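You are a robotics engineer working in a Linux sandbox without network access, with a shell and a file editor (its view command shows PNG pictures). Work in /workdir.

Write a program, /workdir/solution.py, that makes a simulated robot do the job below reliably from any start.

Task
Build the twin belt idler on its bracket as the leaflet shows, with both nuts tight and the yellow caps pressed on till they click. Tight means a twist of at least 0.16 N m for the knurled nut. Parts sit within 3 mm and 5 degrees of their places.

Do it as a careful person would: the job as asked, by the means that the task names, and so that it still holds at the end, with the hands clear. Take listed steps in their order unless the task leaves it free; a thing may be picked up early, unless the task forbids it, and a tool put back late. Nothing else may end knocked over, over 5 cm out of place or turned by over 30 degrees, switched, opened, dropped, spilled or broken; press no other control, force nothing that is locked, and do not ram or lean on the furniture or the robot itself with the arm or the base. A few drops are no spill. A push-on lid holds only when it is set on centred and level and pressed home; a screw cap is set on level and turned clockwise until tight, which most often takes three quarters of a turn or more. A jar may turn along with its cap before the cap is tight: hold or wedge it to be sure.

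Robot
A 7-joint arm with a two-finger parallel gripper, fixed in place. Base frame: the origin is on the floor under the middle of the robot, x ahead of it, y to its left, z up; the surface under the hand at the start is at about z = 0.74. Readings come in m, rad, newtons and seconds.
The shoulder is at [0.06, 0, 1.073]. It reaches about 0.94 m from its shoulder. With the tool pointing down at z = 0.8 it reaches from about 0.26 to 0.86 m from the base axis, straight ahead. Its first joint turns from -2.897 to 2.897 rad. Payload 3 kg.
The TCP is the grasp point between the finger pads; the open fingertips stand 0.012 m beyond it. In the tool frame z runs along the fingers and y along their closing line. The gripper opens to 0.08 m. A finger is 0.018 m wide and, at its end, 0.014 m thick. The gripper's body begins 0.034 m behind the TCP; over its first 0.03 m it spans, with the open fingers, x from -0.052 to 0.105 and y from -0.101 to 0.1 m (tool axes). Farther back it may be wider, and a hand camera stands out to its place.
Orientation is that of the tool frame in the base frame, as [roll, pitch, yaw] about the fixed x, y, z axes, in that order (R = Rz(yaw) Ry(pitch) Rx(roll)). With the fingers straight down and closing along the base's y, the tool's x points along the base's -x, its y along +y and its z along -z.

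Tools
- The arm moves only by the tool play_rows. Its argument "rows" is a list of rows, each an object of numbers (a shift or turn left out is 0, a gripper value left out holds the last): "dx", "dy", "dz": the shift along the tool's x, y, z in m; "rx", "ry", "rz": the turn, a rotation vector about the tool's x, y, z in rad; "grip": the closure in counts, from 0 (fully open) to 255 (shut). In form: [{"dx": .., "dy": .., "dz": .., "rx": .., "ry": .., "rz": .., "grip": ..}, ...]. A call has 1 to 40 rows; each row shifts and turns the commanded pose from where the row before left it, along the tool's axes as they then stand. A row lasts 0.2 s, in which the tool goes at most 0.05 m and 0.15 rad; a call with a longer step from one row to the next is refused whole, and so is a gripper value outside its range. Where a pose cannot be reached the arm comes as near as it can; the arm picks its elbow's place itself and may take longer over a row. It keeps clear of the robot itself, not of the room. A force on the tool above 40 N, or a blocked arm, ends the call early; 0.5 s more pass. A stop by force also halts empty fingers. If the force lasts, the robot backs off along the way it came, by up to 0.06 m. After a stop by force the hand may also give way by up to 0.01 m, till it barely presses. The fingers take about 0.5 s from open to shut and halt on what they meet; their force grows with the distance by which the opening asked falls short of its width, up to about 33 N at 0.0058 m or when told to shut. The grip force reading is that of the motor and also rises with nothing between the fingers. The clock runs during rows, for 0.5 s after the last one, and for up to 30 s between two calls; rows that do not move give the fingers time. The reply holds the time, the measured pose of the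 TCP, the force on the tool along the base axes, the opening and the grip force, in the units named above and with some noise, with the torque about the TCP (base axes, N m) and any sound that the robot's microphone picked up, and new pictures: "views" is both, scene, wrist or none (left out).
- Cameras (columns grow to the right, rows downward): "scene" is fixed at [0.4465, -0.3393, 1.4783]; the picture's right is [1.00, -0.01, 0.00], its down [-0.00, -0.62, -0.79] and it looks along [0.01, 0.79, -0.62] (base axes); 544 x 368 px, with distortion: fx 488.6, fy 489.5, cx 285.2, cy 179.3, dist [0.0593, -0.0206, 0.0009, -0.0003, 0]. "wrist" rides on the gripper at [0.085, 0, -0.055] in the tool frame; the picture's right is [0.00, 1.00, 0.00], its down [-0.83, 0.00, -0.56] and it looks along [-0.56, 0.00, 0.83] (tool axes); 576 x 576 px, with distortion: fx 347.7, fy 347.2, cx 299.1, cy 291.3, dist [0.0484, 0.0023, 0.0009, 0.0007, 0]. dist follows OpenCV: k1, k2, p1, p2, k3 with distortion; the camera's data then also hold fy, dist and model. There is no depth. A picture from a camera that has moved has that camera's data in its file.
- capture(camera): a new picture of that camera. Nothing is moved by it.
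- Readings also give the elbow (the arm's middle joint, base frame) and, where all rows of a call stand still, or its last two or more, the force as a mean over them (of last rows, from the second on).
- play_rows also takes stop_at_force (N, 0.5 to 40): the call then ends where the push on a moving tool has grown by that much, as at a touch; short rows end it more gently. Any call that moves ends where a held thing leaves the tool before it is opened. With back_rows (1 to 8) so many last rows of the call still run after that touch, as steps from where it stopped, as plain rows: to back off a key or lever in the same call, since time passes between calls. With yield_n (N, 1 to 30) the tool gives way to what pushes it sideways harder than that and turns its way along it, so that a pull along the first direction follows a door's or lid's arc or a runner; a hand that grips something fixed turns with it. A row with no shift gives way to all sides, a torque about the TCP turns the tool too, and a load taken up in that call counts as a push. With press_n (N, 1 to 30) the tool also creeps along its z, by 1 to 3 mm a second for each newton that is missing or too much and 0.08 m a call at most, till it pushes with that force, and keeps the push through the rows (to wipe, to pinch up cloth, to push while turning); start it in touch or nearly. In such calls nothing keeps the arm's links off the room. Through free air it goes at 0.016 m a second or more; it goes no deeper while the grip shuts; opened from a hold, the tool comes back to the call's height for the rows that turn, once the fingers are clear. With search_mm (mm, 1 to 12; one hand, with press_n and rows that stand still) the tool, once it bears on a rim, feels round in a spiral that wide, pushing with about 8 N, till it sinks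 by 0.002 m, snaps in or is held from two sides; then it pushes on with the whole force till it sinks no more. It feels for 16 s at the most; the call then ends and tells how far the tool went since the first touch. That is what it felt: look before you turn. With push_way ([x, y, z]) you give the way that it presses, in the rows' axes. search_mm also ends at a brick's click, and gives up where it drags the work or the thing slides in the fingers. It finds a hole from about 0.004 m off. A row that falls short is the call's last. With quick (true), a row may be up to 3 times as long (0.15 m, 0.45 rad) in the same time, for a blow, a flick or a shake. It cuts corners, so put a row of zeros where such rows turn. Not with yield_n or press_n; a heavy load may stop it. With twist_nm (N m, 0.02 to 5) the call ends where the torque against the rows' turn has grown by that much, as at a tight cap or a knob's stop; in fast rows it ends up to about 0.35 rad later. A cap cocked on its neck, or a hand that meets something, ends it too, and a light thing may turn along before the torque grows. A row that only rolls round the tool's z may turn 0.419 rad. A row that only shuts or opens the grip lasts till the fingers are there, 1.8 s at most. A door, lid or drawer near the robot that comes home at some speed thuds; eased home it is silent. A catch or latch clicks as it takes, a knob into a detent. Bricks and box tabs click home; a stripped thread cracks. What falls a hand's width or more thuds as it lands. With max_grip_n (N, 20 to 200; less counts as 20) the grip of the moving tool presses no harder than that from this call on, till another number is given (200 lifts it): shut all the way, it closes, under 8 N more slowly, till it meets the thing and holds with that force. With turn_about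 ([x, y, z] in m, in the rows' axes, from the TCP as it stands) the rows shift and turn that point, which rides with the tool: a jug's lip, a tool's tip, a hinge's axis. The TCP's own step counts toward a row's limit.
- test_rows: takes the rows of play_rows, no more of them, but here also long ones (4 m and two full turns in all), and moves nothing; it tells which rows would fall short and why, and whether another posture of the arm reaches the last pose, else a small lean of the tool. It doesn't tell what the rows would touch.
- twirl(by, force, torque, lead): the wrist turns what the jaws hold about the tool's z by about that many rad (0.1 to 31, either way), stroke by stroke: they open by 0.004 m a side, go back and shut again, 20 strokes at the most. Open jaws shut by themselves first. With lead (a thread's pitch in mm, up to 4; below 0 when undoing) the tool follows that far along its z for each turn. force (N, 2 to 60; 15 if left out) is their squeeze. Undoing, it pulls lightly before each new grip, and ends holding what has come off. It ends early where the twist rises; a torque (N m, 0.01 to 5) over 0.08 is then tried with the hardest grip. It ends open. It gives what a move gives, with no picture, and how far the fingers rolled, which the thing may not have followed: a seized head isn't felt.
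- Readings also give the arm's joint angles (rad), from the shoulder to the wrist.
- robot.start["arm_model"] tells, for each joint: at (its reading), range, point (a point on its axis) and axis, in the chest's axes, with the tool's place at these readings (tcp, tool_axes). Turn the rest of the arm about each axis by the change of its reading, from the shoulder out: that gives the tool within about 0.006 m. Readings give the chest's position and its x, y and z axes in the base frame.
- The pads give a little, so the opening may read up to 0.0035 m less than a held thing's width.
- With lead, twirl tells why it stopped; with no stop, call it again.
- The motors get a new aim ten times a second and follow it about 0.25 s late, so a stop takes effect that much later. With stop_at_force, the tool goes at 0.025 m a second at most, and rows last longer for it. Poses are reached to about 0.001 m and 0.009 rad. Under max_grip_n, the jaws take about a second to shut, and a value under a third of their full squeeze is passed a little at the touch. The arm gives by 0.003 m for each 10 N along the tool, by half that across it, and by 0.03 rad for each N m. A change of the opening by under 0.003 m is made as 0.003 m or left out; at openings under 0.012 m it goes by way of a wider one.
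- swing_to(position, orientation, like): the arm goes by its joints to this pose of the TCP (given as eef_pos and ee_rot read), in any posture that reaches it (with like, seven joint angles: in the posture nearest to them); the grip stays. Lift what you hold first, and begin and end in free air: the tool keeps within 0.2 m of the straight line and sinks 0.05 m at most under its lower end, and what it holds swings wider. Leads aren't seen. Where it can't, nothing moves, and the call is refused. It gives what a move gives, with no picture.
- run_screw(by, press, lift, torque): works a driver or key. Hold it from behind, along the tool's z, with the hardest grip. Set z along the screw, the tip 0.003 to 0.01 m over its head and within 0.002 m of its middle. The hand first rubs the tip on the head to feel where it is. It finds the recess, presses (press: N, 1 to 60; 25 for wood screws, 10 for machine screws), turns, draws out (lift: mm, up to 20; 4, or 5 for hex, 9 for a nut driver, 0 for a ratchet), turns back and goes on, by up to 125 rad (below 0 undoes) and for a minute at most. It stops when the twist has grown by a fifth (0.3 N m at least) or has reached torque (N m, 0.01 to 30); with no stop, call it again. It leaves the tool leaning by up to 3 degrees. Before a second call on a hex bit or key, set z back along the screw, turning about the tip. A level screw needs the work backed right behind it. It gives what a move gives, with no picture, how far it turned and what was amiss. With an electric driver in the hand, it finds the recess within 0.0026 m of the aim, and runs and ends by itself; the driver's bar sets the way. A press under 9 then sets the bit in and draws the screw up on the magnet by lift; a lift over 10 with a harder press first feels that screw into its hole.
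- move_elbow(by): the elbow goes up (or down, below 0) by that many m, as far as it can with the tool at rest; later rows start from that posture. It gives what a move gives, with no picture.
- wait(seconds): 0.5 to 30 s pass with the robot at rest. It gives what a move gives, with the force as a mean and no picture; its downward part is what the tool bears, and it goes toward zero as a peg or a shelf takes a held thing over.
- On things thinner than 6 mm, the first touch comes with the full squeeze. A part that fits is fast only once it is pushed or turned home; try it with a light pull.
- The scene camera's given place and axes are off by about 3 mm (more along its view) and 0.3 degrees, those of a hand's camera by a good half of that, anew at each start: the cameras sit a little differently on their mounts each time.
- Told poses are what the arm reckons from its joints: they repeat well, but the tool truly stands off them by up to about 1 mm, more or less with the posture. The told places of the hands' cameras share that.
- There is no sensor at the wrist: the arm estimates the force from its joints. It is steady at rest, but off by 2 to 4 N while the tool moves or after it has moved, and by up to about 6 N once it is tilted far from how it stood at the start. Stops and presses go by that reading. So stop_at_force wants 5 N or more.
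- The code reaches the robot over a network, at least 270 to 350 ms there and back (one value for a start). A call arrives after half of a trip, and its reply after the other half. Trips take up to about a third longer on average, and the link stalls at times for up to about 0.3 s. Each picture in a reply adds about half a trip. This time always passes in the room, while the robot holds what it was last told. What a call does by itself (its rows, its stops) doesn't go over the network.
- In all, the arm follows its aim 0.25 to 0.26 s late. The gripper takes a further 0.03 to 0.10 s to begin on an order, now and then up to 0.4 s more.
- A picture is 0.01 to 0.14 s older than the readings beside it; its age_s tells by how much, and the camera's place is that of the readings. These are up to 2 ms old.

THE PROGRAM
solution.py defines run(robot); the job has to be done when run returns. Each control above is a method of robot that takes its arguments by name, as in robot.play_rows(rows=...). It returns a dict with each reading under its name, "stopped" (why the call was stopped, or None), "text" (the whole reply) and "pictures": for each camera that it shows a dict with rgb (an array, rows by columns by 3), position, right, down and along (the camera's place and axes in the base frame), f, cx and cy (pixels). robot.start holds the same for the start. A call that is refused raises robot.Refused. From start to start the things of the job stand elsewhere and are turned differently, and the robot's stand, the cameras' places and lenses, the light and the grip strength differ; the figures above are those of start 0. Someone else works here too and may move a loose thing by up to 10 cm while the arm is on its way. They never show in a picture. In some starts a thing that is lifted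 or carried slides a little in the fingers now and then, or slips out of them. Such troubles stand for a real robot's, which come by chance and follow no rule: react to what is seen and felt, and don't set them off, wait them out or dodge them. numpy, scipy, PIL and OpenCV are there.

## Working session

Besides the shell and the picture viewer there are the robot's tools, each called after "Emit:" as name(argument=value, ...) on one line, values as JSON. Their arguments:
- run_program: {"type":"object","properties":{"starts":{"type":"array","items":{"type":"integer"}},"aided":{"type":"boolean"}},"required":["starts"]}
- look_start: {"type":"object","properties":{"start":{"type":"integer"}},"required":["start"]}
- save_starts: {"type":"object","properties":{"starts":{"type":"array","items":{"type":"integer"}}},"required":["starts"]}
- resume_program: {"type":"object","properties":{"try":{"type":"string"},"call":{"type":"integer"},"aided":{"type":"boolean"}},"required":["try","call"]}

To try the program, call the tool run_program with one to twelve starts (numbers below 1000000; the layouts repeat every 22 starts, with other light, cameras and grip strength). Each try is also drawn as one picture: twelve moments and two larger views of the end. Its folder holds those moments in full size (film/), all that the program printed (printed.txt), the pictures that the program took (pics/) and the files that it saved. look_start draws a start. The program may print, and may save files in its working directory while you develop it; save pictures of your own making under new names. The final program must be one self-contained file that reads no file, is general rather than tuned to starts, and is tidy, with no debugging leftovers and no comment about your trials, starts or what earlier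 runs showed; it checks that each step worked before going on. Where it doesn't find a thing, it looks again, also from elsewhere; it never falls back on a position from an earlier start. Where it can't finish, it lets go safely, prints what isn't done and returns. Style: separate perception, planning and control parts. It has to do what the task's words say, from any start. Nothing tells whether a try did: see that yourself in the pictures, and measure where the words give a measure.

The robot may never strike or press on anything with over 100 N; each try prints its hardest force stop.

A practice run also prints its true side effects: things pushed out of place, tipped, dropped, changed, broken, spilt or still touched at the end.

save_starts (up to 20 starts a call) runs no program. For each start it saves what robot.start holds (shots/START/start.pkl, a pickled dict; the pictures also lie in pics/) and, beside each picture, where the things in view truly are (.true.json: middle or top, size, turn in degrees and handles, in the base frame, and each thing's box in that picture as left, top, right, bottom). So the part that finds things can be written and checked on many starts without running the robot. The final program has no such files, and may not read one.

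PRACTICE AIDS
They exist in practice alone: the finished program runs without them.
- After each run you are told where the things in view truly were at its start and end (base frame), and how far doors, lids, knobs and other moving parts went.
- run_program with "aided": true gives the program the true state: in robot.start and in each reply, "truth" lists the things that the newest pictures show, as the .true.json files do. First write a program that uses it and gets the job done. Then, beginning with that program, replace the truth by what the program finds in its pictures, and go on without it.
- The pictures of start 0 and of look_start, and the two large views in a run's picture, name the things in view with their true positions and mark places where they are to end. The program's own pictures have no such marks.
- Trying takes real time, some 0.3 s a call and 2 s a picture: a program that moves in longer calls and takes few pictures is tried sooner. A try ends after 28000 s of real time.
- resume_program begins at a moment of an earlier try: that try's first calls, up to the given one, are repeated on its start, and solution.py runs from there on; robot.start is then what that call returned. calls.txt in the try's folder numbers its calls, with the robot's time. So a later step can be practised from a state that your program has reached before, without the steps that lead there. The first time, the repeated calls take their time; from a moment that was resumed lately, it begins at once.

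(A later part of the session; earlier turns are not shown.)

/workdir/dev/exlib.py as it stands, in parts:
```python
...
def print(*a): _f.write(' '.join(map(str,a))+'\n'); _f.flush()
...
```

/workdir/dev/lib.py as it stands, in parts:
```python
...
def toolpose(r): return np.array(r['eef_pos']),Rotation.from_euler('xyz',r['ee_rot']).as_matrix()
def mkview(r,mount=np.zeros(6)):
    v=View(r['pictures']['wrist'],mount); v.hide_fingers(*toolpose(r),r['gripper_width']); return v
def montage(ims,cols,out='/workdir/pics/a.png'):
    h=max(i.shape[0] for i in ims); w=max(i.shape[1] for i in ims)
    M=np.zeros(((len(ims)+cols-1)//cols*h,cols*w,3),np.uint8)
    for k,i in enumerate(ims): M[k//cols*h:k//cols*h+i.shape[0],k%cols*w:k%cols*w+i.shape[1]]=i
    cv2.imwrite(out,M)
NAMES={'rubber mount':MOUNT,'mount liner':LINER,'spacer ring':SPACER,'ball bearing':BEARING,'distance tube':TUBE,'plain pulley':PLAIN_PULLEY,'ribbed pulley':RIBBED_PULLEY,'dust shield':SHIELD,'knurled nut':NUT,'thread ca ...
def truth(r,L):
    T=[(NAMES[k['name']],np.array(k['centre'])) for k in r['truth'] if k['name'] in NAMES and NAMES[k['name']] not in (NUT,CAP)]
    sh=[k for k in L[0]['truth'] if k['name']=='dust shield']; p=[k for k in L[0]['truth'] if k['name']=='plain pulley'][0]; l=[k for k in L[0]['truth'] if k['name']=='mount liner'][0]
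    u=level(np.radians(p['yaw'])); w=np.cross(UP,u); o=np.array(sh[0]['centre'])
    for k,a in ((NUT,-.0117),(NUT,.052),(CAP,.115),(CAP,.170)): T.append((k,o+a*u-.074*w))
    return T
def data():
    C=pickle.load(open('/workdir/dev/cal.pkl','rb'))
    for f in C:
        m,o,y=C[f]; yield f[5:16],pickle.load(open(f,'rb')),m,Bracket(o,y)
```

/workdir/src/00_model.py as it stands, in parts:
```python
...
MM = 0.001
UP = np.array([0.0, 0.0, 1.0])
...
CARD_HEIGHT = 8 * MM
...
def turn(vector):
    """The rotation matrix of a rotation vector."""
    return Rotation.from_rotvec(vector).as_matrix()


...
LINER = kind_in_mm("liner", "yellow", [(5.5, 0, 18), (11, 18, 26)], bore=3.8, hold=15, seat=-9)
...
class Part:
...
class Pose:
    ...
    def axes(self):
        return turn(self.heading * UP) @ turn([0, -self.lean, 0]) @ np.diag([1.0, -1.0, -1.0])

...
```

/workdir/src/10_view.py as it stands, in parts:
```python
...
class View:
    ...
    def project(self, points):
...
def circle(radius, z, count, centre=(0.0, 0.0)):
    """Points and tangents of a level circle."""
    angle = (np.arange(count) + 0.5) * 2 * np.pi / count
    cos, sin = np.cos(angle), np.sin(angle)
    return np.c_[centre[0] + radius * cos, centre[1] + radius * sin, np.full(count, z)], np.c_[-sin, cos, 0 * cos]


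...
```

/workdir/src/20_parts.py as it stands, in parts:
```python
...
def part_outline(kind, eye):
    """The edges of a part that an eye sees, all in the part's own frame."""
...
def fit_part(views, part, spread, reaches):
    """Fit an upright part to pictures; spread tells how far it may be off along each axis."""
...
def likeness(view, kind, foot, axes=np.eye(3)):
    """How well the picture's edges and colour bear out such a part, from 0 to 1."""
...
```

```bash
cd /workdir && cat >> dev/lib.py <<'EOF'
def crop(v,kind,foot,axes=np.eye(3),size=300,label='',half=None):
    pts,_=part_outline(kind,(v.eye-foot)@axes); px=v.project(foot+pts@axes.T); c=(px.max(0)+px.min(0))/2; half=half or (px.max(0)-px.min(0)).max()*.7
    s=size/2/half; M=np.array([[s,0,size/2-s*c[0]],[0,s,size/2-s*c[1]]])
    im=cv2.warpAffine((255*np.clip(v.rgb/230,0,1)**.8).astype(np.uint8)[...,::-1].copy(),M,(size,size),flags=cv2.INTER_CUBIC)
    for p in px: cv2.circle(im,tuple(((p*s+M[:,2])*4).round().astype(int).tolist()),4,(0,255,0),-1,cv2.LINE_AA,2)
    im=im[::-1,::-1].copy(); cv2.putText(im,label,(3,14),0,.45,(255,0,255),1); return im
EOF
cat > dev/t_fit.py <<'EOF'
from lib import *
S={}; ims=[]
for name,L,m,b in data():
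    z=b.table_z+CARD_HEIGHT
    if '46' in name:
        V=[mkview(r,m) for r in L[17:19]]
        for k,c in truth(L[17],L):
            if k is LINER:
                p=fit_part(V,Part(k,np.r_[c[:2],z]),np.array([3,3,.3])*MM,(3,2)); ims+=[crop(v,k,p.foot,label='%.2f'%likeness(v,k,p.foot)) for v in V]
    for i,r in enumerate(L):
        if r.get('tags',{}).get('kind')!='hover': continue
        t=r['tags']['thing']; k=NAMES[t['name']]; V=[mkview(r,m),mkview(L[i+1],m)]
        g=Part(k,np.r_[t['centre'][:2],z]); R=toolpose(r)[1]; B=turn(np.arctan2(R[1,0],R[0,0])*UP)
        a=fit_part(V[:1],g,np.array([3,3,.01])*MM,(6,3,2)); d=fit_part(V[1:],a,np.array([3,3,.01])*MM,(5,3,2)); both=fit_part(V,a,np.array([3,3,2])*MM,(5,3,2)); free=fit_part(V[1:],both,np.array([5,5,5])*MM,(4,3,2))
        if a.score<.3: print(name,i,k.name,a.score); continue
        S.setdefault(k.name,[]).append([a.score,d.score,*((d.foot-a.foot)@B*1e3)[:2],(both.foot[2]-z)*1e3,(free.foot[2]-z)*1e3])
        if '61' in name: ims+=[crop(v,k,both.foot,label='%.2f'%likeness(v,k,both.foot)) for v in V]
for k,a in S.items(): print('%14s'%k,len(a),np.min(a,0)[:2],np.mean(a,0),np.std(a,0)[2:])
montage(ims,6)
EOF
python3 dev/t_fit.py
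```

```text
013_start44 14 bearing 0.0
        spacer 15 [0.8  0.74] [ 0.83  0.78 -0.21  0.03 -0.02 -0.54] [0.31 0.15 0.34 0.2 ]
          tube 15 [0.45 0.53] [ 0.64  0.6  -0.03 -0.17 -0.4  -1.21] [0.34 0.18 0.57 0.76]
       bearing 14 [0.69 0.69] [ 0.74  0.72 -0.12  0.05 -0.26 -0.52] [0.39 0.14 0.36 0.26]
        shield 15 [0.56 0.46] [ 0.62  0.5  -0.47 -0.06  0.59  0.85] [0.21 0.13 0.21 0.19]
  plain pulley 15 [0.55 0.56] [ 0.61  0.62 -0.38  0.01  0.1  -0.08] [0.35 0.14 0.26 0.39]
 ribbed pulley 15 [0.56 0.49] [ 0.64  0.6  -0.01  0.06  0.04  0.09] [0.3  0.16 0.25 0.32]
         liner 15 [0.6  0.55] [ 0.83  0.77 -0.01 -0.08 -0.81 -0.84] [0.28 0.19 0.59 0.84]
  rubber mount 15 [0.81 0.68] [ 0.84  0.76 -0.03  0.04  0.14  0.15] [0.22 0.18 0.38 0.37]
           nut 1 [0.77 0.7 ] [ 0.77  0.7   0.32 -0.15 -0.4  -0.46] [0. 0. 0. 0.]
           cap 1 [0.85 0.74] [ 0.85  0.74 -0.22 -0.18  0.39  0.49] [0. 0. 0. 0.]
```

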